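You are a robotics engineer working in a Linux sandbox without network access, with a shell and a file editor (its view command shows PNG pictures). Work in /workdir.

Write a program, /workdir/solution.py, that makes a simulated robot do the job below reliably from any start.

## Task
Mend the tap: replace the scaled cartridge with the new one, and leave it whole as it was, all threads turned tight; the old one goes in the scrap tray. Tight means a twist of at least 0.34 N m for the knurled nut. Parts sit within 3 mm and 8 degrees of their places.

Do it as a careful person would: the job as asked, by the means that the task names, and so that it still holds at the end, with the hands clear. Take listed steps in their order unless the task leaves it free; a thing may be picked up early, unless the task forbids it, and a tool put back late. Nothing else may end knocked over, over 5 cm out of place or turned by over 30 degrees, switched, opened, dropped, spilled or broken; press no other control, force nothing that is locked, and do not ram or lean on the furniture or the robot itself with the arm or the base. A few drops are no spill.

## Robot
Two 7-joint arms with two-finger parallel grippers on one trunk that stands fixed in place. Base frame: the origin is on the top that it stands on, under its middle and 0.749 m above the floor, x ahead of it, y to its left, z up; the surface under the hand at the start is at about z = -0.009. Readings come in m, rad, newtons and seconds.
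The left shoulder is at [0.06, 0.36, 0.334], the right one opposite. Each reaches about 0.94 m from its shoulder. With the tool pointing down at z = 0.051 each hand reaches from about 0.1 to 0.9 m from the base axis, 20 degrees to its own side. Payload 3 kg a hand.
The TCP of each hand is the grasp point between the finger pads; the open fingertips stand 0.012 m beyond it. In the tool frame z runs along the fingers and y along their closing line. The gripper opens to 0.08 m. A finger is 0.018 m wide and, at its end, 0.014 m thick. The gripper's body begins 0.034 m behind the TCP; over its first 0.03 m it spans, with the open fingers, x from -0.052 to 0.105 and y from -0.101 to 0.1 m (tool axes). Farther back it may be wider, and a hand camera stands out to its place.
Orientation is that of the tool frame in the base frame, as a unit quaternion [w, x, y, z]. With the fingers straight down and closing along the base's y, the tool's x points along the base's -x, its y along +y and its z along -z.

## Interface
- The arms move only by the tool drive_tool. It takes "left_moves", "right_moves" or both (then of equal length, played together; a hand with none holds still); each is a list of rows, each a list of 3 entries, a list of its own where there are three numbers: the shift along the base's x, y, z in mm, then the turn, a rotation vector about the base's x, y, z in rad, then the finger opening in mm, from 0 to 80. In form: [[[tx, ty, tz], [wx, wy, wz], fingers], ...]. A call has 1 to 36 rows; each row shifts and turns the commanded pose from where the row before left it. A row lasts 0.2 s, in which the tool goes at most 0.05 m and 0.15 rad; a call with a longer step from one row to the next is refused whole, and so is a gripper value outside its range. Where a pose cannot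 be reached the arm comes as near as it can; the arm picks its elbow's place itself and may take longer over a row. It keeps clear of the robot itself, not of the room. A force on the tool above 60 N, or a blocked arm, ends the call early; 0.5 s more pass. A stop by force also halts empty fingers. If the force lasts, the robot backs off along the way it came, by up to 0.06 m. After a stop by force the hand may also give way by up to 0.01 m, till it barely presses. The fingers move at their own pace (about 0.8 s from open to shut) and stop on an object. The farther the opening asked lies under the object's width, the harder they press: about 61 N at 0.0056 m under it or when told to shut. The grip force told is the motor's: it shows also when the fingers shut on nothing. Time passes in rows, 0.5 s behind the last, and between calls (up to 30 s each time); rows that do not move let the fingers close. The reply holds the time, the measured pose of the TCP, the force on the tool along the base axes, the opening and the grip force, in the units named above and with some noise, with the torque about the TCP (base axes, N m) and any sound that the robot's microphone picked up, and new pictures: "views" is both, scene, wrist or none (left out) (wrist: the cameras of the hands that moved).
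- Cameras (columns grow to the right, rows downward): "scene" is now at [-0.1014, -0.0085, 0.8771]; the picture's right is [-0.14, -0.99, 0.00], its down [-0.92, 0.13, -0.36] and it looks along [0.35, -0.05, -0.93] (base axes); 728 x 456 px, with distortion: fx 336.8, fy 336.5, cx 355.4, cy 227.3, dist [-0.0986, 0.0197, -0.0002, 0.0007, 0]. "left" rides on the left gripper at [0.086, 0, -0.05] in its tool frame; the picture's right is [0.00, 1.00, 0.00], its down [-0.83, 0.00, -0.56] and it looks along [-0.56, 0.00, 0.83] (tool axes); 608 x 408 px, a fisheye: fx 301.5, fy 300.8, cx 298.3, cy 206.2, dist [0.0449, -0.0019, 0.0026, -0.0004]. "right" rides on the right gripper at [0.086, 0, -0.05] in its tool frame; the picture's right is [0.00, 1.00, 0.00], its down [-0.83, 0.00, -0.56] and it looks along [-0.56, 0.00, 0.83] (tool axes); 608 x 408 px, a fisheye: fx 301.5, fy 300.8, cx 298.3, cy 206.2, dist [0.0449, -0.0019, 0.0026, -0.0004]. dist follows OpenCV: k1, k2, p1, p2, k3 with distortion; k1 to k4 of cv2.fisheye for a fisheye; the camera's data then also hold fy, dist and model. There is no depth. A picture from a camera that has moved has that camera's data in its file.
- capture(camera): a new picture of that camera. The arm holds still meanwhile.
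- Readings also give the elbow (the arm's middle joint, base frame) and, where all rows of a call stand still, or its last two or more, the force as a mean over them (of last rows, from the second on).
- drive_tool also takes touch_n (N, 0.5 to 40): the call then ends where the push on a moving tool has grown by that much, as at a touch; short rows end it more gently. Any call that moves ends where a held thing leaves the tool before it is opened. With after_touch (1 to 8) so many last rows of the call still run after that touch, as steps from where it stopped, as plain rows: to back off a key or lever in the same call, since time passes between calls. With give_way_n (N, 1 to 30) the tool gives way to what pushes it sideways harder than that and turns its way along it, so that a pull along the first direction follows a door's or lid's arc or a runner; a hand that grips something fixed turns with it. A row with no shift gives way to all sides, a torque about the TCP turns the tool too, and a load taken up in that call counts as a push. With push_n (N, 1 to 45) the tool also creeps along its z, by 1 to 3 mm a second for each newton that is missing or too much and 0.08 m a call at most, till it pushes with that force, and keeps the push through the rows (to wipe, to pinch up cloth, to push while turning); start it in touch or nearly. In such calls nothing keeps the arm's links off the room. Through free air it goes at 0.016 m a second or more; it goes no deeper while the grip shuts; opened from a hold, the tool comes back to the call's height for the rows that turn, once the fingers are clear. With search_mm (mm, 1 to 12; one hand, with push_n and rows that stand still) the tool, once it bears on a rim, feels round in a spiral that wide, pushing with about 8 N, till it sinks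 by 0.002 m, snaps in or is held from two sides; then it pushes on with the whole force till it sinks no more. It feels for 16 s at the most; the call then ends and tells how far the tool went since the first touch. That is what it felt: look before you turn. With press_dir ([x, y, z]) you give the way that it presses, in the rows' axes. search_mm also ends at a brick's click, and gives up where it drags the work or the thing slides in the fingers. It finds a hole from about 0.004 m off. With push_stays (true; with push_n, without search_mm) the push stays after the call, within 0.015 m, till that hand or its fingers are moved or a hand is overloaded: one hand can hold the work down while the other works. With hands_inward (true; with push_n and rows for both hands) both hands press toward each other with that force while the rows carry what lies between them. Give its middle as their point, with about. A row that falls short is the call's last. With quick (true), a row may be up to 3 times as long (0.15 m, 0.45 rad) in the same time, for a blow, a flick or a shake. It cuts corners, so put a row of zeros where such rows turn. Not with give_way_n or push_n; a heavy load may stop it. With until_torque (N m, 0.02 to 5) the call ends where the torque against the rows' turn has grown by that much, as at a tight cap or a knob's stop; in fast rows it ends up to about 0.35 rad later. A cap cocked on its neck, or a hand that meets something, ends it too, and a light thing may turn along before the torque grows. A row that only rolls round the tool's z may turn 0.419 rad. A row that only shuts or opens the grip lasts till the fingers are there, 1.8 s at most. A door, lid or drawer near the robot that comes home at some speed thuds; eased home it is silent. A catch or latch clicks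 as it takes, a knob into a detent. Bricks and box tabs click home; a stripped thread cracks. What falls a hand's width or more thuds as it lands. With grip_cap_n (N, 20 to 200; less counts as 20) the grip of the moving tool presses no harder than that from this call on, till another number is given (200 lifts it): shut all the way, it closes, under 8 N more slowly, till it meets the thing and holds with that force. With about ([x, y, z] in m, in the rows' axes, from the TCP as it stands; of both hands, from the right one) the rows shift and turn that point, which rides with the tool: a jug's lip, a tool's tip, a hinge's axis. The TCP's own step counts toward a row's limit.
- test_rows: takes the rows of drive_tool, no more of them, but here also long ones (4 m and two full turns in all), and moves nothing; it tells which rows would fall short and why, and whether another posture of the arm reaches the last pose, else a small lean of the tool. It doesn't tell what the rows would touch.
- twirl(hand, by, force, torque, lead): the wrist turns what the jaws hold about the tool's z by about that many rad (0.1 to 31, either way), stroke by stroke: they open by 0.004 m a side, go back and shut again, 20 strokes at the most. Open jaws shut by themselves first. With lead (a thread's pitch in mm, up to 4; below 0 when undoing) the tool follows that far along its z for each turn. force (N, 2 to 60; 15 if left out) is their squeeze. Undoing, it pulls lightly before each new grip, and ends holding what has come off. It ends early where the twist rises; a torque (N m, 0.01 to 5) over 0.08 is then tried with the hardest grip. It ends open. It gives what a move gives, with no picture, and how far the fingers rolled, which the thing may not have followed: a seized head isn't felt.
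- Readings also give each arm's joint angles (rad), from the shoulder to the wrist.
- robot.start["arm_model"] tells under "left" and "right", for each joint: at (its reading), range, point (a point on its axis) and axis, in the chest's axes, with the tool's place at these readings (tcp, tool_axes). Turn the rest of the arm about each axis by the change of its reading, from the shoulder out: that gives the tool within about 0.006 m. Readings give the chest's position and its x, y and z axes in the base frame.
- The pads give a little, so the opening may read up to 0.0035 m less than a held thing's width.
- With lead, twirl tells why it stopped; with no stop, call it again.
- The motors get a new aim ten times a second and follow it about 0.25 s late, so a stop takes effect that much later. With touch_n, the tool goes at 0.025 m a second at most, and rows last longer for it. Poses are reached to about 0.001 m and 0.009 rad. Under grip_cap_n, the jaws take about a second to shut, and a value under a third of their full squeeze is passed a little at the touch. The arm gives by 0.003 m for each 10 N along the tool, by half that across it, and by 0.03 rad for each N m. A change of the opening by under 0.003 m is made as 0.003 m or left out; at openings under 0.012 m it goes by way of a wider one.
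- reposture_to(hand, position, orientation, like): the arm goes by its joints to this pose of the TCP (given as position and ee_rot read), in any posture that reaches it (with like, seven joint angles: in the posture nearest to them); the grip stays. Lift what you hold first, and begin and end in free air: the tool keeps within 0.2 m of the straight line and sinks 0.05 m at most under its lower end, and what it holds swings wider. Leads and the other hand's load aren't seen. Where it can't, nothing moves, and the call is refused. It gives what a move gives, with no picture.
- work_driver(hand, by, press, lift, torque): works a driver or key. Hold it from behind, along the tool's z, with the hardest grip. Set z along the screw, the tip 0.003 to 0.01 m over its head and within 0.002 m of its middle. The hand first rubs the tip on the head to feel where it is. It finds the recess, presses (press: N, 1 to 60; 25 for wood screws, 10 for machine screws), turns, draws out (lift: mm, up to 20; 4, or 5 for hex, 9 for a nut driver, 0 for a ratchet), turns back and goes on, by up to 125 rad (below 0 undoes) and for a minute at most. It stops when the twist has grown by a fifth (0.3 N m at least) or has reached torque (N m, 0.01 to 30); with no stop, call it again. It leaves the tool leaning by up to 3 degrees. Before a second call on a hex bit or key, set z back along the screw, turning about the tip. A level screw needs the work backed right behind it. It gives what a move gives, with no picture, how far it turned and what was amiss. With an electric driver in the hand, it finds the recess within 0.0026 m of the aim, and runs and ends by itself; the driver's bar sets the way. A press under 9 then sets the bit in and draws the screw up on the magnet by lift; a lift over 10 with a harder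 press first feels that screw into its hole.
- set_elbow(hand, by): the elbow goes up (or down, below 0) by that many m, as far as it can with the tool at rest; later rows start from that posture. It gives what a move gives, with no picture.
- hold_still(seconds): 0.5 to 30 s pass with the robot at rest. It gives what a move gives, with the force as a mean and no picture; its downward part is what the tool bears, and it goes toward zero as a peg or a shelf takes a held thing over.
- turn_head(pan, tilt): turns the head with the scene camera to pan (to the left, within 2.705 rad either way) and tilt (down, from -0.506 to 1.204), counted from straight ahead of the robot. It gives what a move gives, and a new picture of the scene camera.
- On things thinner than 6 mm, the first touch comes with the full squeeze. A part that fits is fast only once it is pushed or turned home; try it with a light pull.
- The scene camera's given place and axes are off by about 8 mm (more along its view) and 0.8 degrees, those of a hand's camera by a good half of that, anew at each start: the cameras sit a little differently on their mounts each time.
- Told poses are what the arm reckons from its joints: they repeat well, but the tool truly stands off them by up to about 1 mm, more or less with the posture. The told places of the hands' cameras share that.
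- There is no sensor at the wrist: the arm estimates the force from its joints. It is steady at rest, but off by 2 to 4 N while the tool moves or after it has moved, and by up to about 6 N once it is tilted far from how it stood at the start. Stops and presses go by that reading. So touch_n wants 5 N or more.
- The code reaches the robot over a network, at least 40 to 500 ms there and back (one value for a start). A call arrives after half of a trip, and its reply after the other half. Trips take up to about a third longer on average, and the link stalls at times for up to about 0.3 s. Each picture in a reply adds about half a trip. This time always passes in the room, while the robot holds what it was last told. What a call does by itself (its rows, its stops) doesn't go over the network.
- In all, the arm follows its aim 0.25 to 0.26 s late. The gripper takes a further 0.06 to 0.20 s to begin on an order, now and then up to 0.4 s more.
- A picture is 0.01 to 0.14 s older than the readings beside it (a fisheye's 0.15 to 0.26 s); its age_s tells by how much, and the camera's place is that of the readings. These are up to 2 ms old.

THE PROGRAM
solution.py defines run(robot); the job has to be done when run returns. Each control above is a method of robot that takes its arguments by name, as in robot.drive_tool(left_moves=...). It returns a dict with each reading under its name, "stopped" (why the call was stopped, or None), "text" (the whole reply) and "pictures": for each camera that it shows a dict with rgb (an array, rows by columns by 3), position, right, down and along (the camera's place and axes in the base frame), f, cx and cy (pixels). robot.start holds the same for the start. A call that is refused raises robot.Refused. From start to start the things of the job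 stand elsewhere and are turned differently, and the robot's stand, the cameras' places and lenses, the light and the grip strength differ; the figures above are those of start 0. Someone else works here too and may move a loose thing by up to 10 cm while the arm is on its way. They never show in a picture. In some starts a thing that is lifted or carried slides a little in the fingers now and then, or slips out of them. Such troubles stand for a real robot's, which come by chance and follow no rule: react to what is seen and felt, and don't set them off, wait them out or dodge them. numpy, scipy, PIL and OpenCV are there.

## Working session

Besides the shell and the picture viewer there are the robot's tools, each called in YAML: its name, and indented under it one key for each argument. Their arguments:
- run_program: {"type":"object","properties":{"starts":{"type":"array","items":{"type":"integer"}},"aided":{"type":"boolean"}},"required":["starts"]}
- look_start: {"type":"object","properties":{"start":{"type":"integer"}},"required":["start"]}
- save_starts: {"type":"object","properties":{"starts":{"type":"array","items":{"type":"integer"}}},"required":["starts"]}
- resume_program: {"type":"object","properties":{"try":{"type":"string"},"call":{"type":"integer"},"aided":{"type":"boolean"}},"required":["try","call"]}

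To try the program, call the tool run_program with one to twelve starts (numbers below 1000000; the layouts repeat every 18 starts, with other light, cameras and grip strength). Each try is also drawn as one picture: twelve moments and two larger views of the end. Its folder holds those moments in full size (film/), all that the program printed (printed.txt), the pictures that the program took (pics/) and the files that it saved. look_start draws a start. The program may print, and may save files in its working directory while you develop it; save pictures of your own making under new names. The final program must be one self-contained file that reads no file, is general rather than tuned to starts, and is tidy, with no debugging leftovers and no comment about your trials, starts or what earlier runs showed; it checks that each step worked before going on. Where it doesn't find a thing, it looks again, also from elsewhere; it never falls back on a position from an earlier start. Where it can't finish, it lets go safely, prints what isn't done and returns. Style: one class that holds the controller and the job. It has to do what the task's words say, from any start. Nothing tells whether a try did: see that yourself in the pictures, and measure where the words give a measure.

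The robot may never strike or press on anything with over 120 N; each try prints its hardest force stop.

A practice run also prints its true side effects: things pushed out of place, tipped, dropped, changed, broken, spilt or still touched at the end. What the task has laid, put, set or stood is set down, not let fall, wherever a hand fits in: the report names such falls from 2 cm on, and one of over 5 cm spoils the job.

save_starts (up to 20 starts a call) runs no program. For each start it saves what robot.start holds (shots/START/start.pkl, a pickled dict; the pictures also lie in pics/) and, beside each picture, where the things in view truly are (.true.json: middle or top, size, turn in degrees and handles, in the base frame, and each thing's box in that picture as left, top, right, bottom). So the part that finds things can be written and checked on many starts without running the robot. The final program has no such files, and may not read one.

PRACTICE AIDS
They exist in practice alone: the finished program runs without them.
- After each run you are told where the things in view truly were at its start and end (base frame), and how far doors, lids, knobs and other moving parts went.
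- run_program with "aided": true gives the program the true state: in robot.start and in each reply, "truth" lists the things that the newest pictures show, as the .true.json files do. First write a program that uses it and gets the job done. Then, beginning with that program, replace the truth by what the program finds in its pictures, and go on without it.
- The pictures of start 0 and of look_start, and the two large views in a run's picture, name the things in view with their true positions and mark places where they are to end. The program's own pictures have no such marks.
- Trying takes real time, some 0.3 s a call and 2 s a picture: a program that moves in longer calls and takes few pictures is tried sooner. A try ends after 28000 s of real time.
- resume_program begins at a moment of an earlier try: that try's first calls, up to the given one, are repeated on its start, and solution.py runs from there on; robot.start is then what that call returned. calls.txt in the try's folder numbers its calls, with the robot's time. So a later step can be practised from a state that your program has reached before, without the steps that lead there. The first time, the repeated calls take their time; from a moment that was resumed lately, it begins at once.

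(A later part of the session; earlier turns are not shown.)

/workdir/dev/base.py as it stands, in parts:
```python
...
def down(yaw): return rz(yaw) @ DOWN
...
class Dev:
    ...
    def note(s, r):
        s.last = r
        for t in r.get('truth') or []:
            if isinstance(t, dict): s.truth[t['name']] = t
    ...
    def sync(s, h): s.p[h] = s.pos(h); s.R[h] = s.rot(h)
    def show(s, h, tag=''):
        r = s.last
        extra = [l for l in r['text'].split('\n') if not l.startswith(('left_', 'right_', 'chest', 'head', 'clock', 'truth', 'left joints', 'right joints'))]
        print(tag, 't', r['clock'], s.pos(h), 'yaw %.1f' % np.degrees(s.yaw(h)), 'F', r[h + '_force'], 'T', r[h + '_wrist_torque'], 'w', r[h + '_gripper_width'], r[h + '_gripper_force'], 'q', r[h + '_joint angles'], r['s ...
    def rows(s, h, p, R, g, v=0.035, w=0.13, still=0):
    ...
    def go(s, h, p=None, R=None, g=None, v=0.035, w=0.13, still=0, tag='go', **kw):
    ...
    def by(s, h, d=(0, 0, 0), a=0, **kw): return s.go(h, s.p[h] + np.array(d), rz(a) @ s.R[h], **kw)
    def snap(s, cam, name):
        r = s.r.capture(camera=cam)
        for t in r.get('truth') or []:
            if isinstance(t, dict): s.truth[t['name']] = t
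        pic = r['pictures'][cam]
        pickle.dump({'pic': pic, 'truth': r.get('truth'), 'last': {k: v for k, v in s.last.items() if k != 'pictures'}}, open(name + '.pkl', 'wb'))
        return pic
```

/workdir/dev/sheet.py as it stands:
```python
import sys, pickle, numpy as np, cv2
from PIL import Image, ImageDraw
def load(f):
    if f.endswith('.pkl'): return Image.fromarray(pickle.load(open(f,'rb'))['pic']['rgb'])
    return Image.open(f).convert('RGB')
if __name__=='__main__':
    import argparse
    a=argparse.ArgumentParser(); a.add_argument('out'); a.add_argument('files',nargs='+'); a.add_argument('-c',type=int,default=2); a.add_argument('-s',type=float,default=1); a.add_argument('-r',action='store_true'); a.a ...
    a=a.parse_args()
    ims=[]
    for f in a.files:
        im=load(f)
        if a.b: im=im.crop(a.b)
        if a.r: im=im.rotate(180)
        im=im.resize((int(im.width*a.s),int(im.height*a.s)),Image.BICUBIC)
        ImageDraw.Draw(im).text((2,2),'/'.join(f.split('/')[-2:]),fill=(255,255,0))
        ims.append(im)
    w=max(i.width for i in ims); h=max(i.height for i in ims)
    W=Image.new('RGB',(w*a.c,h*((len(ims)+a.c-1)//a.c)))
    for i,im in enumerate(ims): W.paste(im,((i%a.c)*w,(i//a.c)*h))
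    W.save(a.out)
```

```bash
cd /workdir; grep -E "^(go|pull)" runs/004_start1/printed.txt | cut -c1-135 | sed -n 3,17p;  python3 dev/sheet.py pics/a.png runs/004_start1/a[2-7].pkl -r -s 1.2
```

```text
go t 8.4 [0.2696 0.0826 0.1996] yaw -99.1 F [-0.8, 0.0, -0.3] T [0.14, -0.01, -0.05] w 0.0799 0.0 q [0.679, -0.398, 0.278, 2.859, 0.166
go t 10.4 [0.27   0.082  0.1466] yaw -99.1 F [1.0, -0.3, -0.3] T [0.18, 0.01, -0.04] w 0.0799 0.1 q [0.658, -0.218, 0.302, 2.887, 0.14,
go t 12.8 [0.2686 0.0826 0.1466] yaw -99.1 F [-3.8, -1.3, -0.1] T [0.15, 0.02, 0.04] w 0.0426 50.4 q [0.661, -0.222, 0.302, 2.889, 0.14
pull t 14.7 [0.2686 0.0823 0.149 ] yaw -99.2 F [-2.4, -2.6, -2.3] T [0.26, 0.06, 0.01] w 0.0426 50.3 q [0.663, -0.229, 0.3, 2.889, 0.14
pull t 16.0 [0.2686 0.0824 0.1521] yaw -99.2 F [-2.5, -1.8, -3.9] T [0.08, 0.14, 0.01] w 0.0426 50.4 q [0.665, -0.241, 0.298, 2.887, 0.
pull t 17.4 [0.2686 0.0824 0.1546] yaw -99.2 F [-2.7, -2.0, -4.1] T [0.05, 0.02, -0.14] w 0.0426 49.7 q [0.667, -0.25, 0.297, 2.885, 0.
pull t 18.8 [0.2684 0.0826 0.1581] yaw -99.2 F [-3.3, -2.4, -4.0] T [0.07, 0.03, -0.06] w 0.0426 50.4 q [0.668, -0.262, 0.295, 2.885, 0
pull t 20.2 [0.2684 0.0825 0.16  ] yaw -99.2 F [-3.7, -2.3, -3.9] T [0.14, 0.0, -0.08] w 0.0426 49.9 q [0.67, -0.271, 0.293, 2.883, 0.1
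pull t 21.6 [0.2695 0.0828 0.1643] yaw -99.2 F [0.6, -0.6, -1.8] T [0.09, 0.14, -0.02] w 0.0426 49.9 q [0.668, -0.283, 0.291, 2.882, 0.
pull t 23.2 [0.2696 0.0825 0.1685] yaw -99.2 F [-0.6, -0.8, -1.6] T [0.11, -0.1, -0.14] w 0.0426 49.5 q [0.67, -0.297, 0.29, 2.88, 0.15
pull t 24.6 [0.2695 0.0826 0.1709] yaw -99.2 F [-0.2, -0.2, -1.1] T [-0.01, -0.09, -0.22] w 0.0426 50.0 q [0.672, -0.305, 0.288, 2.878,
pull t 25.9 [0.2698 0.0818 0.174 ] yaw -99.2 F [-0.1, -0.3, -1.2] T [0.1, -0.03, -0.1] w 0.0426 49.9 q [0.674, -0.314, 0.288, 2.875, 0.
pull t 27.4 [0.2695 0.0819 0.1768] yaw -99.2 F [0.0, -0.3, -2.9] T [0.08, 0.02, -0.22] w 0.0426 49.9 q [0.675, -0.323, 0.286, 2.873, 0.
go t 28.5 [0.2693 0.0825 0.2169] yaw -99.1 F [0.4, 0.4, -1.6] T [0.11, 0.03, -0.19] w 0.0426 50.2 q [0.686, -0.445, 0.265, 2.843, 0.169
go t 31.2 [0.4007 0.2511 0.2193] yaw -99.1 F [-0.1, 0.5, -2.0] T [0.01, -0.01, -0.14] w 0.0426 50.3 q [0.389, -0.403, -0.087, 2.813, -0
```

View /workdir/pics/a.png

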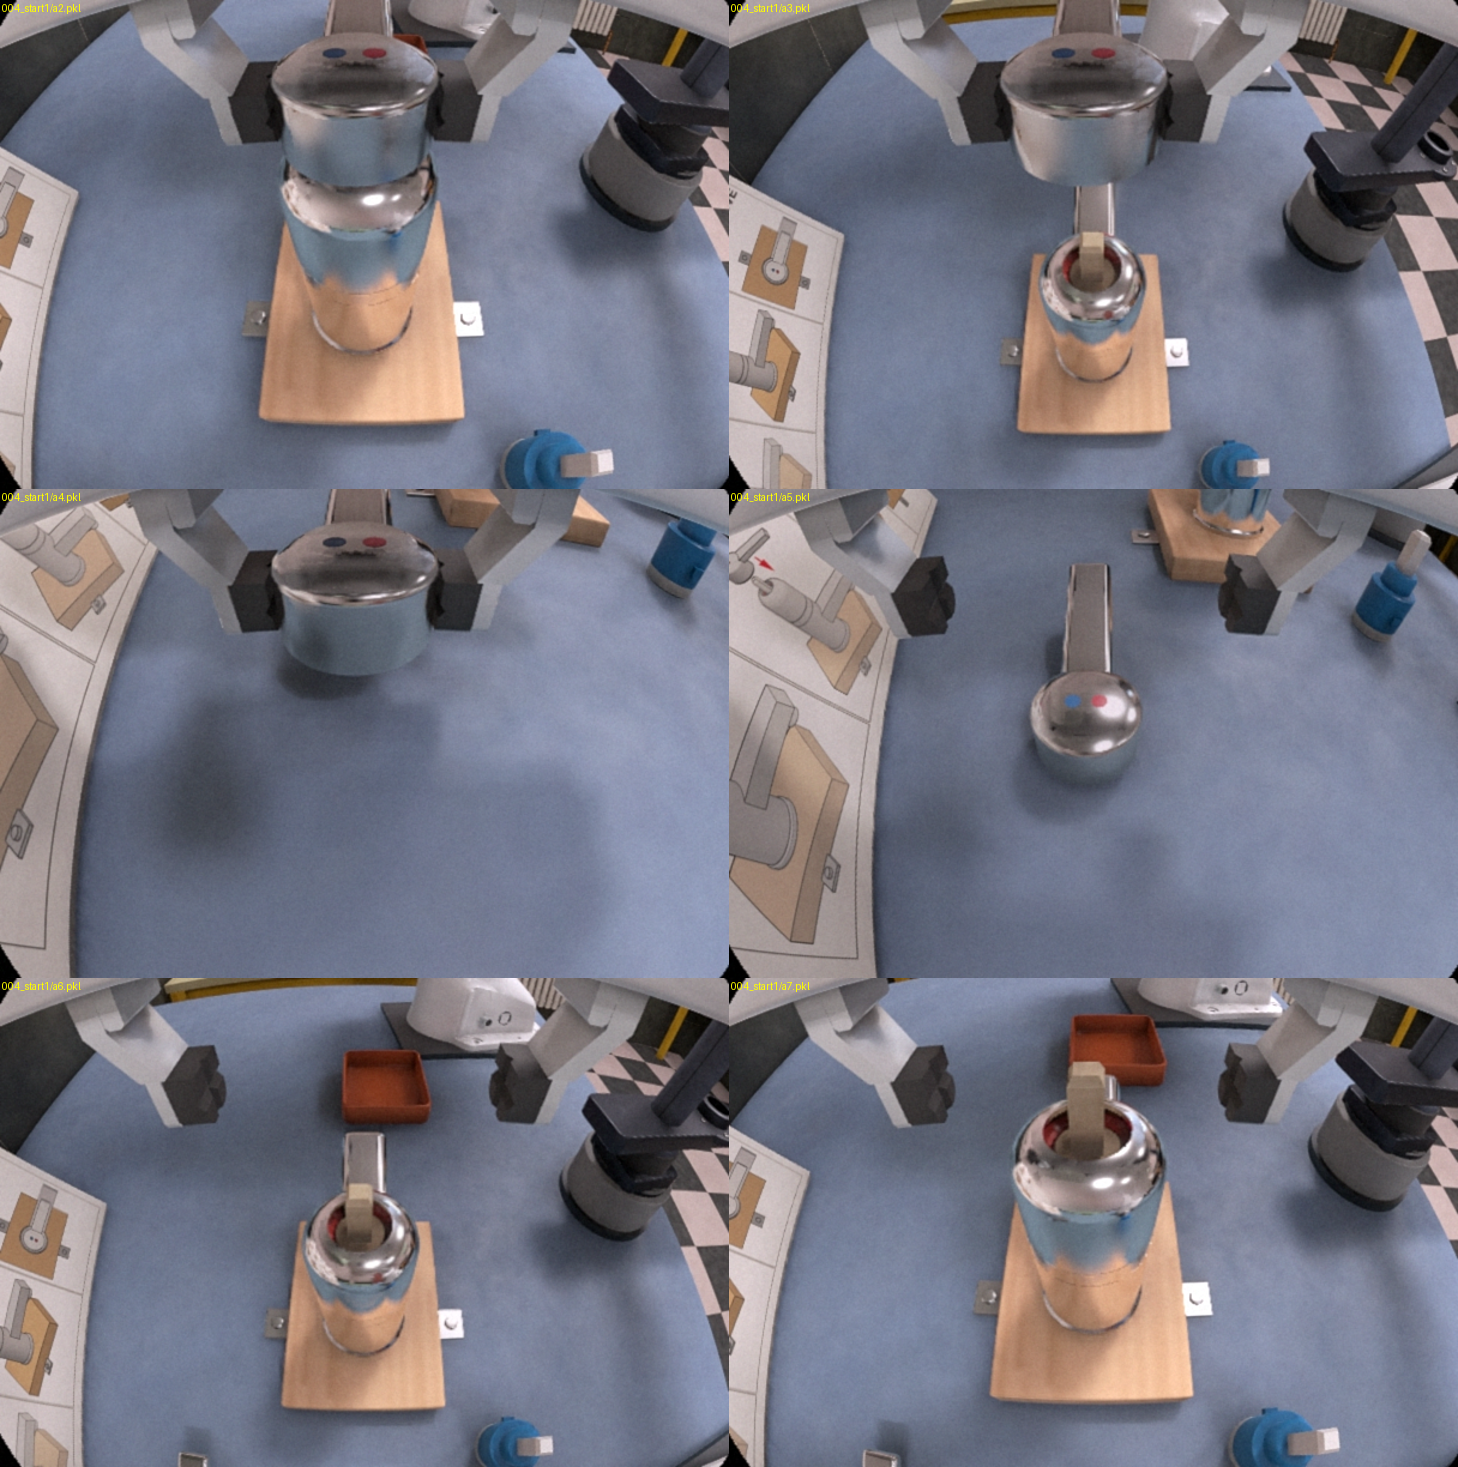

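```bash
cd /workdir; 
python3 - <<'EOF'
s=open('dev/base.py').read()
s=s.replace("""'q', r[h + '_joint angles'], r['stopped'], extra)""","""[e[:260] for e in extra])""")
open('dev/base.py','w').write(s)
EOF
cat > dev/e3.py <<'EOF'
def run(robot):
    d = Dev(robot); h = 'left'
    tap = np.array([0.2688, 0.0824])
    d.go(h, [tap[0], tap[1], 0.105], v=0.015); d.snap(h, 'a1')
    d.go(h, g=0, still=2, grip_cap_n=30); d.snap(h, 'a2')
    for i in range(5):
        d.by(h, [0, 0, 0.002], still=2, tag='pull')
        if d.last['left_force'][2] < -12: return
    d.go(h, [tap[0], tap[1], 0.2], touch_n=12); d.snap(h, 'a3')
    d.go(h, [0.33, 0.32, 0.2])
    d.go(h, [0.33, 0.32, 0.03])
    d.go(h, [0.33, 0.32, 0.0], touch_n=6, v=0.003)
    d.go(h, g=80); d.by(h, [0, 0, 0.06]); d.snap(h, 'a5')
    d.go(h, [0.33, 0.32, 0.2])
    d.go(h, [tap[0], tap[1], 0.2]); d.snap(h, 'a6')
    d.go(h, [tap[0], tap[1], 0.15]); d.snap(h, 'a7')
    d.go(h, [tap[0], tap[1], 0.13]); d.snap(h, 'a8')
    d.go(h, [tap[0] - 0.009, tap[1] - 0.06, 0.15]); d.snap(h, 'a9')
    d.go(h, [tap[0], tap[1], 0.15])
    for t in d.truth.values(): print(t)
EOF
cat dev/base.py dev/e3.py > solution.py
```

```text
(no output)
```

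resume_program:
  try: "004_start1"
  call: 32
  aided: true

```text
start 1: the program ran to its end; ended at 81 s after 27 calls; force stops 1, the hardest at 61 N; side effects: none; picture: runs/005_start1/film.png
truly, at the start (base frame, m): new cartridge middle [0.193, 0.189, 0.029], turned 167.0 degrees; tap lever middle [0.263, 0.049, 0.147], turned -99.0 degrees; dome cover middle [0.269, 0.082, 0.106], turned -99.0 degrees; scrap top [0.203, -0.19, -0.005], turned -98.0 degrees; mixer tap leaflet middle [0.597, 0.141, 0.121], turned -86.0 degrees
truly, at the end (base frame, m): new cartridge middle [0.193, 0.189, 0.029], turned 167.0 degrees; scald stop ring middle [0.268, 0.082, 0.118], turned -100.0 degrees; tap lever middle [0.396, 0.217, 0.008], turned -99.0 degrees; knurled nut middle [0.269, 0.082, 0.1], turned -100.0 degrees; dome cover middle [0.335, 0.32, 0.013], turned -98.0 degrees; scaled cartridge middle [0.269, 0.082, 0.111], turned -99.0 degrees; scrap top [0.203, -0.19, -0.005], turned -98.0 degrees; scrap tray middle [0.203, -0.19, 0.004], turned -98.0 degrees; mixer tap leaflet middle [0.597, 0.141, 0.121], turned -86.0 degrees
force on the tool changed by as much as was asked; the commanded pose now lies on the row's line, as far along as the tool got"]
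go t 68.5 [0.3307 0.3203 0.0228] yaw -99.0 F [1.0, 0.0, -1.2] T [0.08, -0.04, 0.01] w 0.0799 0.1 ['stops so far: 1, the hardest at 61 N']
go t 69.7 [0.3305 0.3195 0.0824] yaw -99.0 F [0.1, -0.2, -1.0] T [0.11, -0.06, -0.13] w 0.0799 0.0 ['stops so far: 1, the hardest at 61 N']
go t 71.9 [0.329  0.3195 0.2001] yaw -99.0 F [0.7, 0.7, -1.2] T [0.06, 0.03, -0.08] w 0.0799 0.0 ['heard: thud', 'stops so far: 1, the hardest at 61 N']
go t 74.3 [0.2678 0.0822 0.1992] yaw -98.9 F [-0.5, 0.9, 0.0] T [-0.11, -0.08, 0.05] w 0.0799 0.1 ['stops so far: 1, the hardest at 61 N']
go t 75.9 [0.2683 0.0821 0.1503] yaw -98.9 F [0.7, 0.7, -0.9] T [0.19, -0.01, -0.07] w 0.0799 0.1 ['stops so far: 1, the hardest at 61 N']
go t 77.3 [0.268  0.082  0.1301] yaw -99.0 F [-0.2, 0.8, -0.5] T [0.04, -0.11, -0.05] w 0.0799 0.0 ['stops so far: 1, the hardest at 61 N']
go t 78.9 [0.2592 0.0225 0.1503] yaw -98.9 F [-0.7, 0.7, -0.3] T [0.0, -0.14, -0.04] w 0.0799 0.0 ['stops so far: 1, the hardest at 61 N']
go t 80.6 [0.2678 0.083  0.1499] yaw -98.9 F [1.1, -0.1, -0.7] T [0.14, 0.04, 0.03] w 0.0799 0.0 ['stops so far: 1, the hardest at 61 N']
{'name': 'new cartridge', 'centre': [0.193, 0.189, 0.029], 'size': [0.034, 0.039, 0.077], 'yaw': 167.0, 'tilt': 0, 'foot_top_z': [-0.009, 0.068]}
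{'name': 'scald stop ring', 'centre': [0.268, 0.082, 0.118], 'size': [0.033, 0.033, 0.009], 'yaw': -100.0, 'tilt': 0, 'foot_top_z': [0.113, 0.122]}
{'name': 'tap lever', 'centre': [0.396, 0.217, 0.008], 'size': [0.11, 0.043, 0.035], 'yaw': -99.0, 'tilt': 0, 'foot_top_z': [-0.009, 0.025]}
{'name': 'dome cover', 'centre': [0.335, 0.32, 0.013], 'size': [0.052, 0.052, 0.045], 'yaw': -98.0, 'tilt': 0, 'foot_top_z': [-0.009, 0.036]}
{'name': 'scaled cartridge', 'centre': [0.269, 0.082, 0.111], 'size': [0.034, 0.039, 0.077], 'yaw': -99.0, 'tilt': 0, 'foot_top_z': [0.073, 0.15]}
{'name': 'scrap', 'top': [0.203, -0.19, -0.005], 'size': [0.115, 0.089], 'yaw': -98.0}
{'name': 'scrap tray', 'centre': [0.203, -0.19, 0.004], 'size': [0.12, 0.095, 0.027], 'yaw': -98.0, 'tilt': 0, 'foot_top_z': [-0.009, 0.018]}
{'name': 'mixer tap leaflet', 'centre': [0.597, 0.141, 0.121], 'size': [0.413, 0.189, 0.261], 'yaw': -86.0, 'tilt': 0, 'foot_top_z': [-0.009, 0.252]}
{'name': 'knurled nut', 'centre': [0.269, 0.082, 0.1], 'size': [0.046, 0.046, 0.027], 'yaw': -100.0, 'tilt': 0, 'foot_top_z': [0.086, 0.113]}
```

```bash
cd /workdir; grep -E "^(go|pull)" runs/005_start1/printed.txt | cut -c1-330 | sed -n 1,12p;  python3 dev/sheet.py pics/a.png runs/005_start1/a[235789].pkl -r -s 1.2; cat runs/005_start1/calls.txt | tail -3
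```

```text
go t 46.7 [0.2698 0.0807 0.1153] yaw -99.1 F [-3.9, 7.3, 30.5] T [-0.11, -0.14, 0.09] w 0.0799 0.0 []
go t 49.2 [0.2684 0.081  0.1154] yaw -99.1 F [-1.1, 0.4, 2.4] T [0.07, 0.14, -0.03] w 0.0515 29.8 ['stops so far: 1, the hardest at 61 N', 'stopped in row 1 (left hand): the force on the tool passed its limit at 61 N (the readings are from after the stop); the commanded pose is now the measured one']
pull t 51.0 [0.2684 0.081  0.1155] yaw -99.0 F [1.4, -0.6, -3.7] T [0.09, 0.07, -0.02] w 0.0515 29.6 ['stops so far: 1, the hardest at 61 N']
pull t 52.4 [0.2683 0.0807 0.119 ] yaw -99.1 F [0.7, 0.0, -1.1] T [0.13, -0.01, -0.01] w 0.0515 29.1 ['heard: pop', 'stops so far: 1, the hardest at 61 N']
pull t 53.9 [0.2683 0.0806 0.1207] yaw -99.1 F [-0.2, -0.2, -1.6] T [0.14, 0.0, -0.13] w 0.0515 29.3 ['stops so far: 1, the hardest at 61 N']
pull t 55.2 [0.2684 0.0806 0.1232] yaw -99.1 F [-0.3, -0.1, -1.5] T [0.1, 0.02, -0.14] w 0.0515 29.3 ['stops so far: 1, the hardest at 61 N']
pull t 56.6 [0.2683 0.0807 0.1249] yaw -99.1 F [0.2, 0.8, -2.0] T [-0.01, -0.07, -0.03] w 0.0515 29.3 ['stops so far: 1, the hardest at 61 N']
go t 60.4 [0.2686 0.0826 0.1994] yaw -99.0 F [0.2, -0.2, -0.1] T [0.16, -0.02, -0.12] w 0.0515 29.3 ['stops so far: 1, the hardest at 61 N']
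go t 63.6 [0.3307 0.3202 0.1999] yaw -99.0 F [-0.5, -0.9, -0.2] T [0.17, -0.08, -0.13] w 0.0515 29.5 ['stops so far: 1, the hardest at 61 N']
go t 65.4 [0.3307 0.32   0.0299] yaw -98.9 F [0.6, 0.9, -1.3] T [0.04, 0.03, -0.07] w 0.0512 28.9 ['stops so far: 1, the hardest at 61 N']
go t 67.1 [0.3307 0.3202 0.0229] yaw -98.9 F [0.2, -0.5, 0.9] T [0.09, -0.08, 0.0] w 0.0515 29.1 ['stops so far: 1, the hardest at 61 N', "stopped in row 4 (left hand): the force on the tool changed by as much as was asked; the commanded pose now lies on the row's line, as far along as the tool got"]
go t 68.5 [0.3307 0.3203 0.0228] yaw -99.0 F [1.0, 0.0, -1.2] T [0.08, -0.04, 0.01] w 0.0799 0.1 ['stops so far: 1, the hardest at 61 N']
57 78.9 s drive_tool
58 79.3 s capture
59 80.6 s drive_tool
```

View /workdir/pics/a.png

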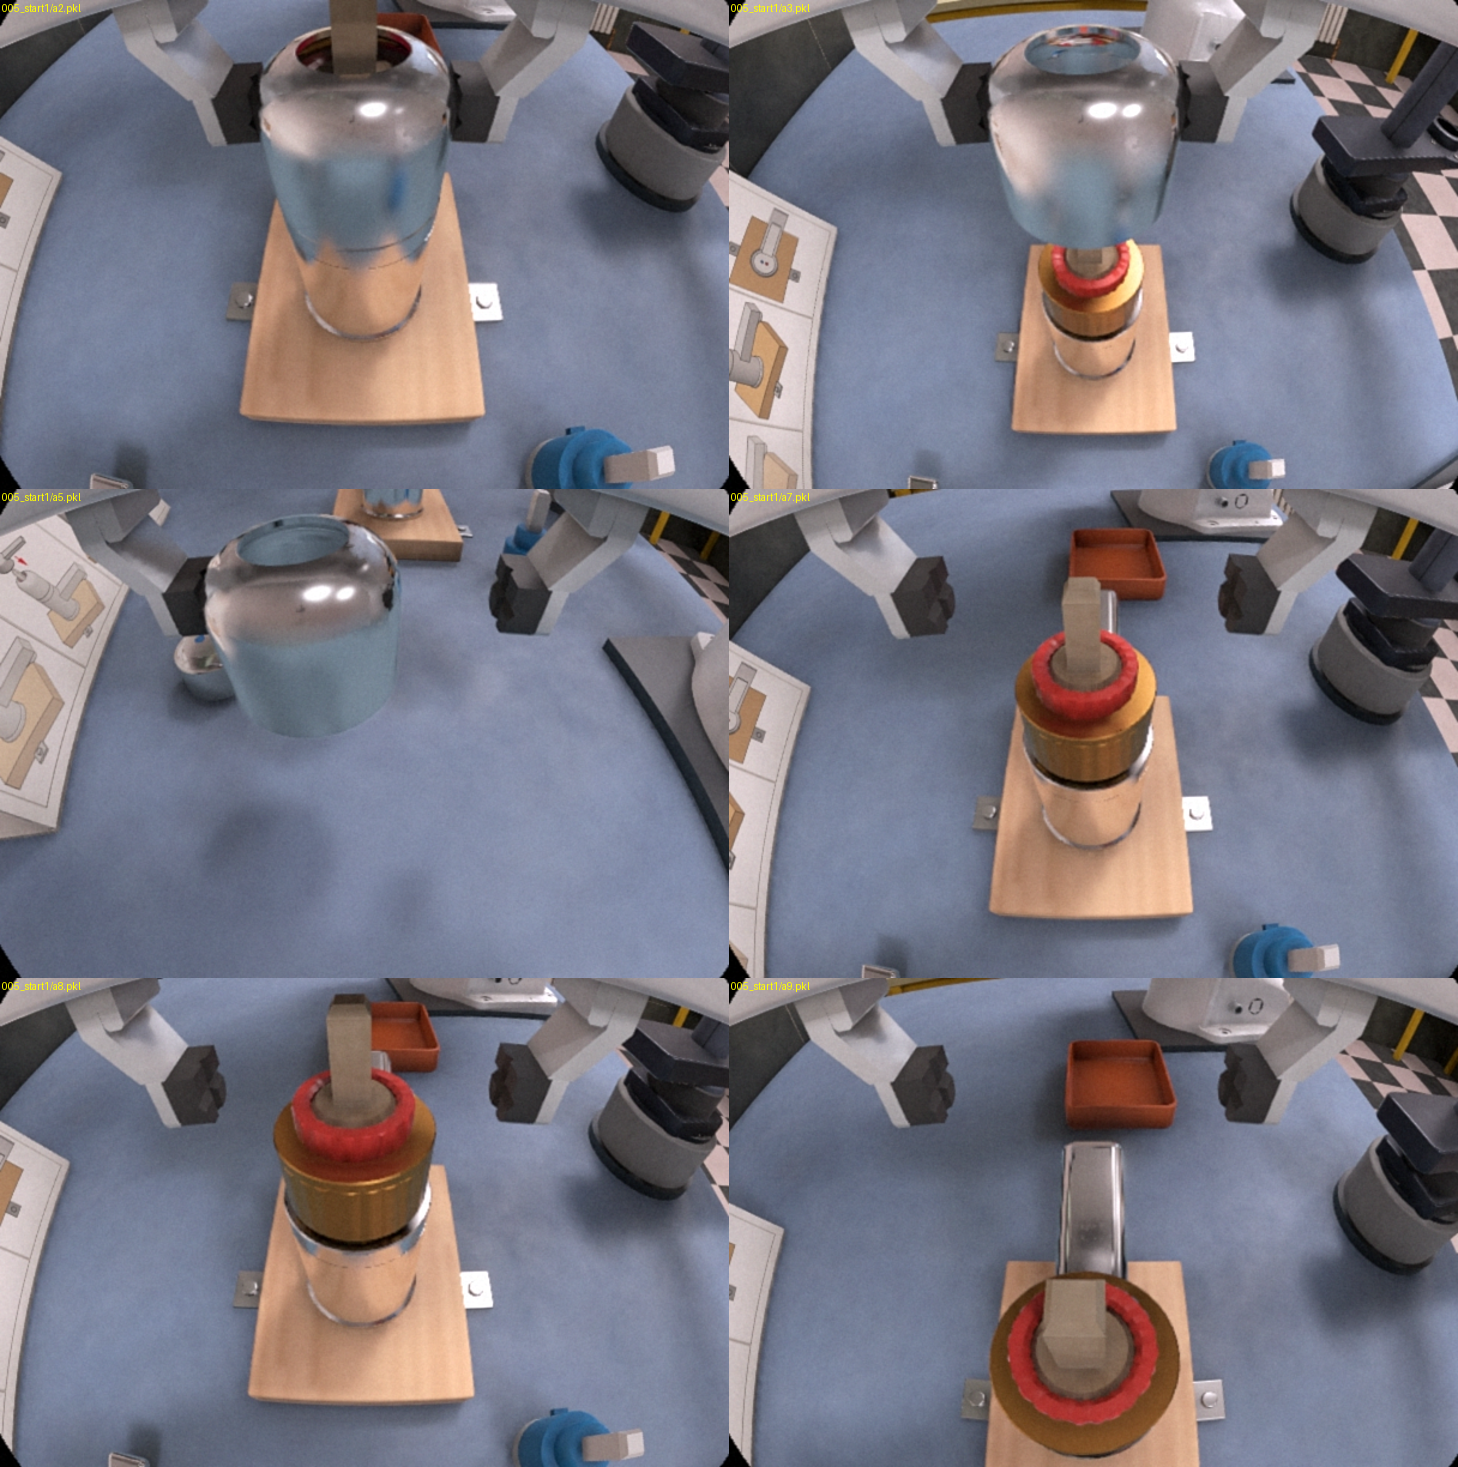

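```bash
cd /workdir; 
sed -i "s/'left joints', 'right joints'/'left joints', 'right joints', 'stops so far'/" dev/base.py
cat >> dev/base.py <<'EOF'
    def tr(s, *names):
        for t in s.truth.values():
            if any(n in t['name'] for n in names): print('   TRUE', t['name'], t.get('centre'), t.get('yaw'), t.get('tilt'), t.get('foot_top_z'))
EOF
cat > dev/e4.py <<'EOF'
def run(robot):
    d = Dev(robot); h = 'left'
    tap = np.array([0.2686, 0.0822])
    d.go(h, [tap[0], tap[1], 0.1265], g=50, v=0.01)
    d.go(h, g=0, still=2, grip_cap_n=20); d.snap(h, 'a1')
    for i in range(5):
        d.by(h, [0, 0, 0.002], still=2, tag='pull')
        if d.last['left_force'][2] < -15: return
    d.go(h, [tap[0], tap[1], 0.2]); d.snap(h, 'a2'); d.tr('ring')
    d.go(h, [0.40, 0.05, 0.2])
    d.go(h, [0.40, 0.05, 0.02])
    d.go(h, [0.40, 0.05, 0.0], touch_n=6, v=0.003)
    d.go(h, g=50); d.snap(h, 'a3'); d.tr('ring'); d.by(h, [0, 0, 0.03]); d.snap(h, 'a4'); d.tr('ring')
    d.go(h, [0.40, 0.05, 0.2])
    d.go(h, [tap[0], tap[1], 0.2], g=60)
    d.go(h, [tap[0], tap[1], 0.15]); d.snap(h, 'a5')
    d.go(h, [tap[0], tap[1], 0.122], v=0.01)
    d.go(h, [tap[0], tap[1], 0.112], v=0.001, touch_n=6, tag='palm')
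    d.go(h, [tap[0], tap[1], 0.118], v=0.003); d.snap(h, 'a6')
    d.go(h, g=0, still=2, grip_cap_n=200); d.snap(h, 'a7'); d.tr('nut')
    for i in range(8):
        d.by(h, a=0.1, still=2, tag='turn'); d.snap(h, 'x'); d.tr('nut')
    d.note(robot.twirl(hand=h, by=-6.28, force=30, lead=-1.5)); d.sync(h); d.show(h, 'twirl'); print(d.last['text']); d.snap(h, 'a8'); d.tr('nut', 'scaled')
    print({k: v for k, v in d.last.items() if k not in ('text', 'pictures', 'truth')})
EOF
cat dev/base.py dev/e4.py > solution.py
```

```text
(no output)
```

resume_program:
  try: "005_start1"
  call: 59
  aided: true

```text
start 1: the program ran to its end; ended at 168 s after 45 calls; force stops 1, the hardest at 61 N; side effects: none; picture: runs/006_start1/film.png
truly, at the start (base frame, m): new cartridge middle [0.193, 0.189, 0.029], turned 167.0 degrees; tap lever middle [0.263, 0.049, 0.147], turned -99.0 degrees; dome cover middle [0.269, 0.082, 0.106], turned -99.0 degrees; scrap top [0.203, -0.19, -0.005], turned -98.0 degrees; mixer tap leaflet middle [0.597, 0.141, 0.121], turned -86.0 degrees
truly, at the end (base frame, m): new cartridge middle [0.193, 0.189, 0.029], turned 167.0 degrees; scald stop ring middle [0.401, 0.049, -0.005], turned -100.0 degrees; tap lever middle [0.396, 0.217, 0.008], turned -99.0 degrees; knurled nut middle [0.269, 0.082, 0.101], turned -53.0 degrees; dome cover middle [0.335, 0.32, 0.013], turned -98.0 degrees; scaled cartridge middle [0.269, 0.082, 0.112], turned -99.0 degrees; scrap top [0.203, -0.19, -0.005], turned -98.0 degrees; scrap tray middle [0.203, -0.19, 0.004], turned -98.0 degrees; mixer tap leaflet middle [0.597, 0.141, 0.121], turned -86.0 degrees
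w -59.0 F [10.4, 0.0, -1.1] T [0.42, -0.24, 0.02] w 0.0455 50.0 []
   TRUE knurled nut [0.269, 0.082, 0.1] -59.0 0 [0.086, 0.113]
turn t 129.8 [0.2697 0.0826 0.1174] yaw -53.1 F [4.9, 0.7, 0.6] T [0.65, -1.07, -0.01] w 0.0455 49.7 []
   TRUE knurled nut [0.269, 0.082, 0.1] -53.0 0 [0.086, 0.113]
twirl t 167.9 [0.2679 0.0838 0.1189] yaw -53.0 F [-0.3, -0.6, -0.5] T [0.18, -0.14, 0.02] w 0.07 0.1 ['fingers rolled: -6.283', 'strokes: 4']
clock: 167.9
left_position: [0.2679, 0.0838, 0.1189]
left_ee_rot: [0.006, 0.446, 0.895, 0.003]
left_force: [-0.3, -0.6, -0.5]
left_mean force: [-0.16, -0.56, -0.48]
left_wrist_torque: [0.18, -0.14, 0.02]
left_gripper_width: 0.07
left_gripper_force: 0.1
left_joint angles: [-0.26, -0.354, 1.384, 2.852, 0.791, 0.48, -0.539]
left_elbow: [-0.011, 0.257, 0.6362]
right_position: [0.45, -0.4001, 0.399]
right_ee_rot: [0.001, 0.0, 1.0, 0.0]
right_force: [-0.3, -2.1, -1.3]
right_mean force: [-0.21, -2.24, -1.12]
right_wrist_torque: [0.23, 0.02, 0.07]
right_gripper_width: 0.0799
right_gripper_force: 0.1
right_joint angles: [0.182, -0.541, -0.241, 2.414, -0.129, 1.257, 0.014]
right_elbow: [-0.0289, -0.3959, 0.6459]
chest position: [0.0, -0.0001, 0.334]
chest axes: [[1.0, 0.0, 0.0], [0.0, 1.0, 0.0], [0.0, 0.0, 1.0]]
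head pan, tilt: [0.168, 1.178]
stops so far: 1, the hardest at 61 N
fingers rolled: -6.283
strokes: 4
   TRUE scaled cartridge [0.269, 0.082, 0.112] -99.0 0 [0.073, 0.15]
   TRUE knurled nut [0.269, 0.082, 0.101] -53.0 0 [0.088, 0.115]
{'stopped': None, 'clock': 167.9, 'left_position': [0.2679, 0.0838, 0.1189], 'left_ee_rot': [0.006, 0.446, 0.895, 0.003], 'left_force': [-0.3, -0.6, -0.5], 'left_mean force': [-0.16, -0.56, -0.48], 'left_wrist_torque': [0.18, -0.14, 0.02], 'left_gripper_width': 0.07, 'left_gripper_force': 0.1, 'left_joint angles': [-0.26, -0.354, 1.384, 2.852, 0.791, 0.48, -0.539], 'left_elbow': [-0.011, 0.257, 0.6362], 'right_position': [0.45, -0.4001, 0.399], 'right_ee_rot': [0.001, 0.0, 1.0, 0.0], 'right_force': [-0.3, -2.1, -1.3], 'right_mean force': [-0.21, -2.24, -1.12], 'right_wrist_torque': [0.23, 0.02, 0.07], 'right_gripper_width': 0.0799, 'right_gripper_force': 0.1, 'right_joint angles': [0.182, -0.541, -0.241, 2.414, -0.129, 1.257, 0.014], 'right_elbow': [-0.0289, -0.3959, 0.6459], 'chest position': [0.0, -0.0001, 0.334], 'chest axes': [[1.0, 0.0, 0.0], [0.0, 1.0, 0.0], [0.0, 0.0, 1.0]], 'head pan, tilt': [0.168, 1.178], 'stops so far': '1, the hardest at 61 N', 'fingers rolled': -6.283, 'strokes': 4}
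```

```bash
cd /workdir; sed -i "s/e\[:260\] for e in extra/e[:110] for e in extra/" dev/base.py; grep -E "^(go|pull|palm|turn|   TRUE)" runs/006_start1/printed.txt | cut -c1-150 | head -42;  python3 dev/sheet.py pics/a.png runs/006_start1/a[134578].pkl -r -s 1.3 -c 3 -b 120 60 480 408; cat runs/006_start1/calls.txt | tail -22 | tr '\n' ';'
```

```text
go t 82.0 [0.2689 0.0817 0.1268] yaw -99.0 F [-0.4, 0.2, 0.5] T [0.18, -0.03, 0.03] w 0.062 0.0 []
go t 84.4 [0.2689 0.0816 0.1265] yaw -99.1 F [-0.3, 0.2, 0.3] T [0.18, -0.02, 0.02] w 0.0323 19.9 []
pull t 86.3 [0.2692 0.0815 0.1281] yaw -99.1 F [-0.4, 0.5, -0.3] T [0.04, 0.01, -0.11] w 0.0323 19.5 []
pull t 87.6 [0.269  0.0815 0.1304] yaw -99.1 F [-0.1, 0.5, -1.2] T [0.02, -0.05, 0.0] w 0.0323 20.1 []
pull t 89.0 [0.2692 0.0816 0.1322] yaw -99.1 F [0.0, 0.9, -2.1] T [-0.13, -0.09, -0.1] w 0.0323 19.5 []
pull t 90.4 [0.2689 0.0815 0.1342] yaw -99.1 F [1.2, -0.9, -0.8] T [0.13, -0.01, -0.07] w 0.0323 19.7 []
pull t 91.8 [0.2689 0.0815 0.1361] yaw -99.1 F [-0.2, 0.2, -0.5] T [0.02, -0.03, -0.08] w 0.0323 20.0 []
go t 93.0 [0.2687 0.0818 0.2006] yaw -99.0 F [0.5, 0.0, -1.5] T [0.02, 0.07, -0.04] w 0.0323 19.5 []
   TRUE scald stop ring [0.269, 0.083, 0.192] -100.0 0 [0.187, 0.196]
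go t 95.0 [0.4007 0.0498 0.1998] yaw -99.1 F [-0.4, -0.1, 0.0] T [0.04, -0.05, -0.07] w 0.0323 20.0 []
go t 97.1 [0.4007 0.0497 0.0195] yaw -99.1 F [-0.7, 0.8, 0.9] T [0.02, -0.18, -0.04] w 0.0323 19.6 []
go t 99.4 [0.401  0.0491 0.0039] yaw -99.1 F [0.1, 0.9, 0.7] T [-0.02, 0.0, 0.03] w 0.0323 19.8 ["stopped in row 7 (left hand): the force on the tool 
go t 100.6 [0.4009 0.0491 0.0038] yaw -99.1 F [0.0, 0.9, 0.3] T [-0.03, 0.01, 0.03] w 0.0502 0.1 []
   TRUE scald stop ring [0.401, 0.049, -0.005] -100.0 0 [-0.009, -0.001]
go t 102.1 [0.3999 0.0491 0.0333] yaw -99.2 F [-0.4, -0.4, -1.6] T [0.12, -0.09, -0.02] w 0.0502 0.0 []
   TRUE scald stop ring [0.401, 0.049, -0.005] -100.0 0 [-0.009, -0.001]
go t 104.3 [0.399  0.0502 0.1999] yaw -99.1 F [0.9, -0.2, -1.3] T [0.15, 0.12, -0.13] w 0.0502 0.0 []
go t 105.9 [0.2684 0.0829 0.2   ] yaw -99.1 F [0.6, -0.2, -0.3] T [0.04, 0.01, -0.02] w 0.0604 0.0 []
go t 107.1 [0.2675 0.0823 0.1499] yaw -99.1 F [0.3, -0.1, -0.3] T [0.15, -0.07, 0.19] w 0.0604 0.0 []
go t 109.0 [0.2677 0.0823 0.122 ] yaw -99.1 F [-1.2, 1.5, -0.8] T [0.07, -0.17, 0.1] w 0.0604 0.0 []
palm t 111.7 [0.2683 0.0825 0.1157] yaw -99.1 F [0.1, 0.0, -0.1] T [0.11, 0.0, -0.04] w 0.0604 0.0 ["stopped in row 10 (left hand): the force on the t
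go t 112.7 [0.2682 0.0827 0.1176] yaw -99.1 F [-0.2, 0.5, -1.6] T [0.07, -0.1, -0.03] w 0.0604 0.0 []
go t 115.2 [0.269  0.0825 0.1176] yaw -99.1 F [6.3, 0.5, -1.5] T [0.07, 0.49, -0.22] w 0.0455 49.8 []
   TRUE knurled nut [0.269, 0.082, 0.1] -100.0 0 [0.086, 0.113]
turn t 117.1 [0.2691 0.0824 0.1176] yaw -93.3 F [6.5, 1.4, -0.6] T [-0.32, -0.03, 0.0] w 0.0455 50.1 []
   TRUE knurled nut [0.269, 0.082, 0.1] -94.0 0 [0.086, 0.113]
turn t 118.9 [0.2692 0.0824 0.1176] yaw -87.4 F [17.8, -2.9, -6.3] T [-0.23, 1.41, 0.14] w 0.0455 49.5 []
   TRUE knurled nut [0.269, 0.082, 0.1] -88.0 0 [0.086, 0.113]
turn t 120.7 [0.2693 0.0824 0.1174] yaw -82.0 F [-1.6, 2.3, 7.4] T [0.2, -1.17, -0.07] w 0.0455 50.0 []
   TRUE knurled nut [0.269, 0.082, 0.1] -82.0 0 [0.086, 0.113]
turn t 122.5 [0.2694 0.0825 0.1174] yaw -76.2 F [4.9, 0.9, 0.2] T [0.22, 0.25, -0.11] w 0.0455 50.5 []
   TRUE knurled nut [0.269, 0.082, 0.1] -76.0 0 [0.086, 0.113]
turn t 124.3 [0.2695 0.0825 0.1173] yaw -70.7 F [-0.6, 1.6, 1.0] T [0.64, -1.02, 0.01] w 0.0455 50.4 []
   TRUE knurled nut [0.269, 0.082, 0.1] -71.0 0 [0.086, 0.113]
turn t 126.1 [0.2696 0.0825 0.1173] yaw -64.8 F [-0.4, 1.1, 0.7] T [0.79, -1.32, -0.15] w 0.0455 50.0 []
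   TRUE knurled nut [0.269, 0.082, 0.1] -65.0 0 [0.086, 0.113]
turn t 128.0 [0.2696 0.0826 0.1174] yaw -59.0 F [10.4, 0.0, -1.1] T [0.42, -0.24, 0.02] w 0.0455 50.0 []
   TRUE knurled nut [0.269, 0.082, 0.1] -59.0 0 [0.086, 0.113]
turn t 129.8 [0.2697 0.0826 0.1174] yaw -53.1 F [4.9, 0.7, 0.6] T [0.65, -1.07, -0.01] w 0.0455 49.7 []
   TRUE knurled nut [0.269, 0.082, 0.1] -53.0 0 [0.086, 0.113]
   TRUE scaled cartridge [0.269, 0.082, 0.112] -99.0 0 [0.073, 0.15]
   TRUE knurled nut [0.269, 0.082, 0.101] -53.0 0 [0.088, 0.115]
83 112.7 s drive_tool;84 113.0 s capture;85 115.2 s drive_tool;86 115.5 s capture;87 117.1 s drive_tool;88 117.3 s capture;89 118.9 s drive_tool;90 119.2 s capture;91 120.7 s drive_tool;92 121.0 s capture;93 122.5 s drive_tool;94 122.8 s capture;95 124.3 s drive_tool;96 124.6 s capture;97 126.1 s drive_tool;98 126.4 s capture;99 128.0 s drive_tool;100 128.2 s capture;101 129.8 s drive_tool;102 130.1 s capture;103 167.9 s twirl;104 168.2 s capture;
```

View /workdir/pics/a.png

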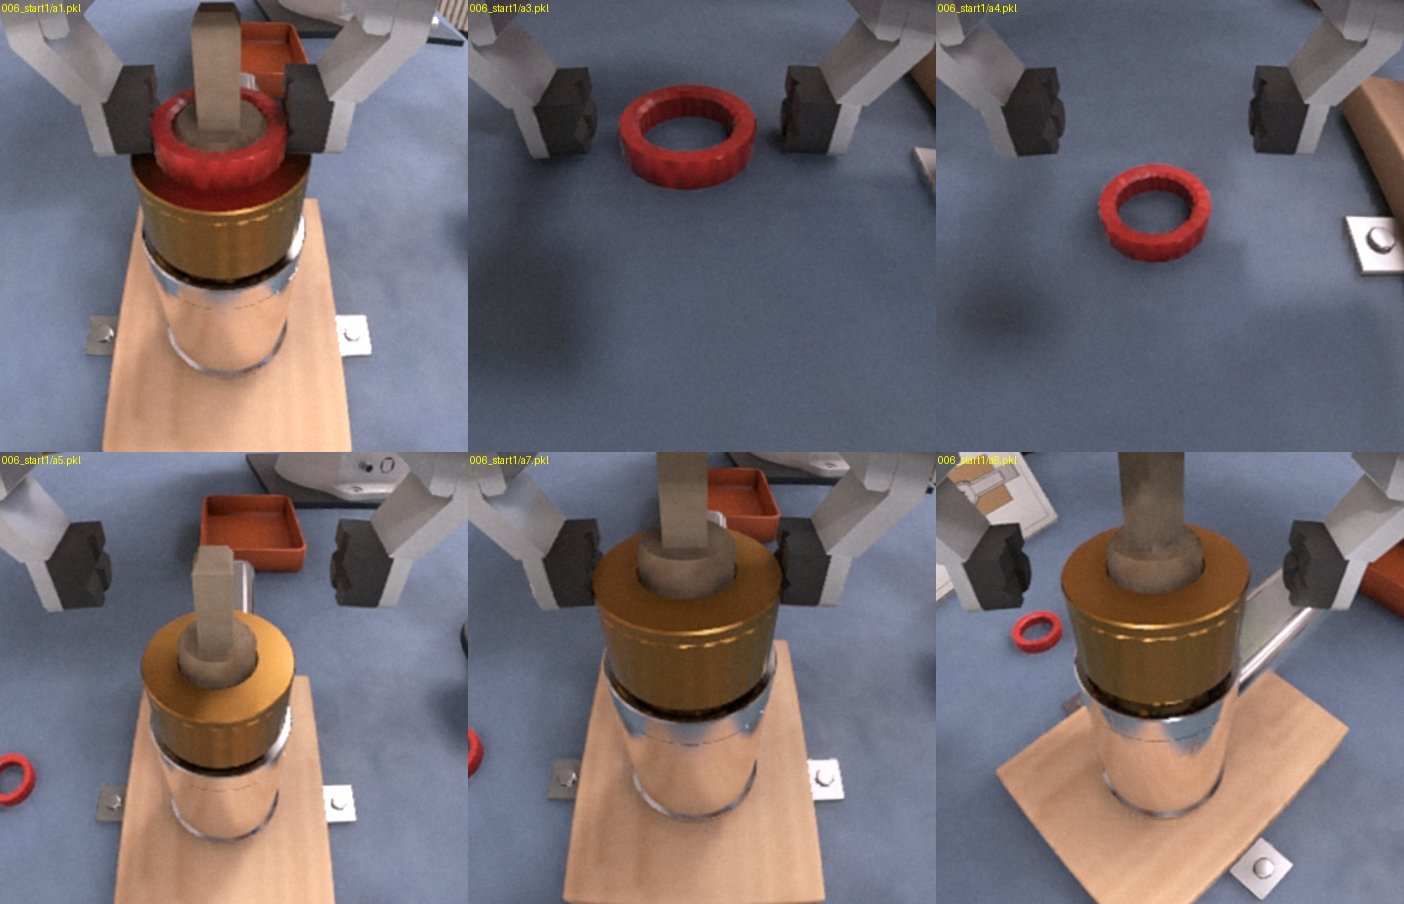

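```bash
cd /workdir
cat > dev/e5.py <<'EOF'
def run(robot):
    d = Dev(robot); h = 'left'
    tap = np.array([0.2692, 0.0823]); yaw = np.radians(-99)
    d.go(h, [tap[0], tap[1], 0.118], v=0.003)
    for i in range(6):
        d.note(robot.twirl(hand=h, by=-3.14, force=30, lead=-1.5)); d.sync(h); d.show(h, 'twirl'); d.snap(h, 'x'); d.tr('nut', 'scaled')
        if d.last['left_gripper_force'] > 5: break
    d.g[h] = 0
    d.by(h, [0, 0, 0.01], touch_n=10); d.snap(h, 'a0'); d.tr('nut', 'scaled')
    d.go(h, [tap[0], tap[1], 0.2], touch_n=10); d.snap(h, 'a1'); d.tr('nut', 'scaled')
    d.go(h, [0.40, -0.02, 0.2], down(yaw))
    d.go(h, [0.40, -0.02, 0.035])
    d.go(h, [0.40, -0.02, 0.0], touch_n=6, v=0.003)
    d.go(h, g=65); d.by(h, [0, 0, 0.03]); d.snap(h, 'a2'); d.tr('nut')
    d.go(h, [0.40, -0.02, 0.2])
    d.go(h, [tap[0], tap[1], 0.2], g=60)
    d.go(h, [tap[0], tap[1], 0.13]); d.snap(h, 'a3')
    d.go(h, R=down(yaw + 1.57)); d.snap(h, 'a4')
    d.go(h, R=down(yaw))
    d.go(h, [tap[0], tap[1], 0.138], g=30)
    d.go(h, g=0, still=2); d.snap(h, 'a5')
    for i in range(7):
        d.by(h, [0, 0, 0.002], still=2, tag='pull')
    d.go(h, [tap[0], tap[1], 0.2]); d.snap(h, 'a6'); d.tr('scaled')
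    d.go(h, [0.203, -0.19, 0.2]); d.go(h, [0.203, -0.19, 0.075]); d.go(h, [0.203, -0.19, 0.05], touch_n=6, v=0.003)
    d.go(h, g=40); d.go(h, [0.203, -0.19, 0.2])
    d.go(h, [tap[0], tap[1], 0.2], g=80)
    d.go(h, [tap[0], tap[1], 0.115]); d.snap(h, 'a7')
    d.go(h, [tap[0] - 0.009, tap[1] - 0.06, 0.125]); d.snap(h, 'a8')
    d.go(h, [tap[0], tap[1], 0.115], down(yaw + 1.57)); d.snap(h, 'a9')
    d.go(h, [tap[0], tap[1], 0.15], down(yaw))
    for t in d.truth.values(): print(t)
EOF
cat dev/base.py dev/e5.py > solution.py
```

```text
(no output)
```

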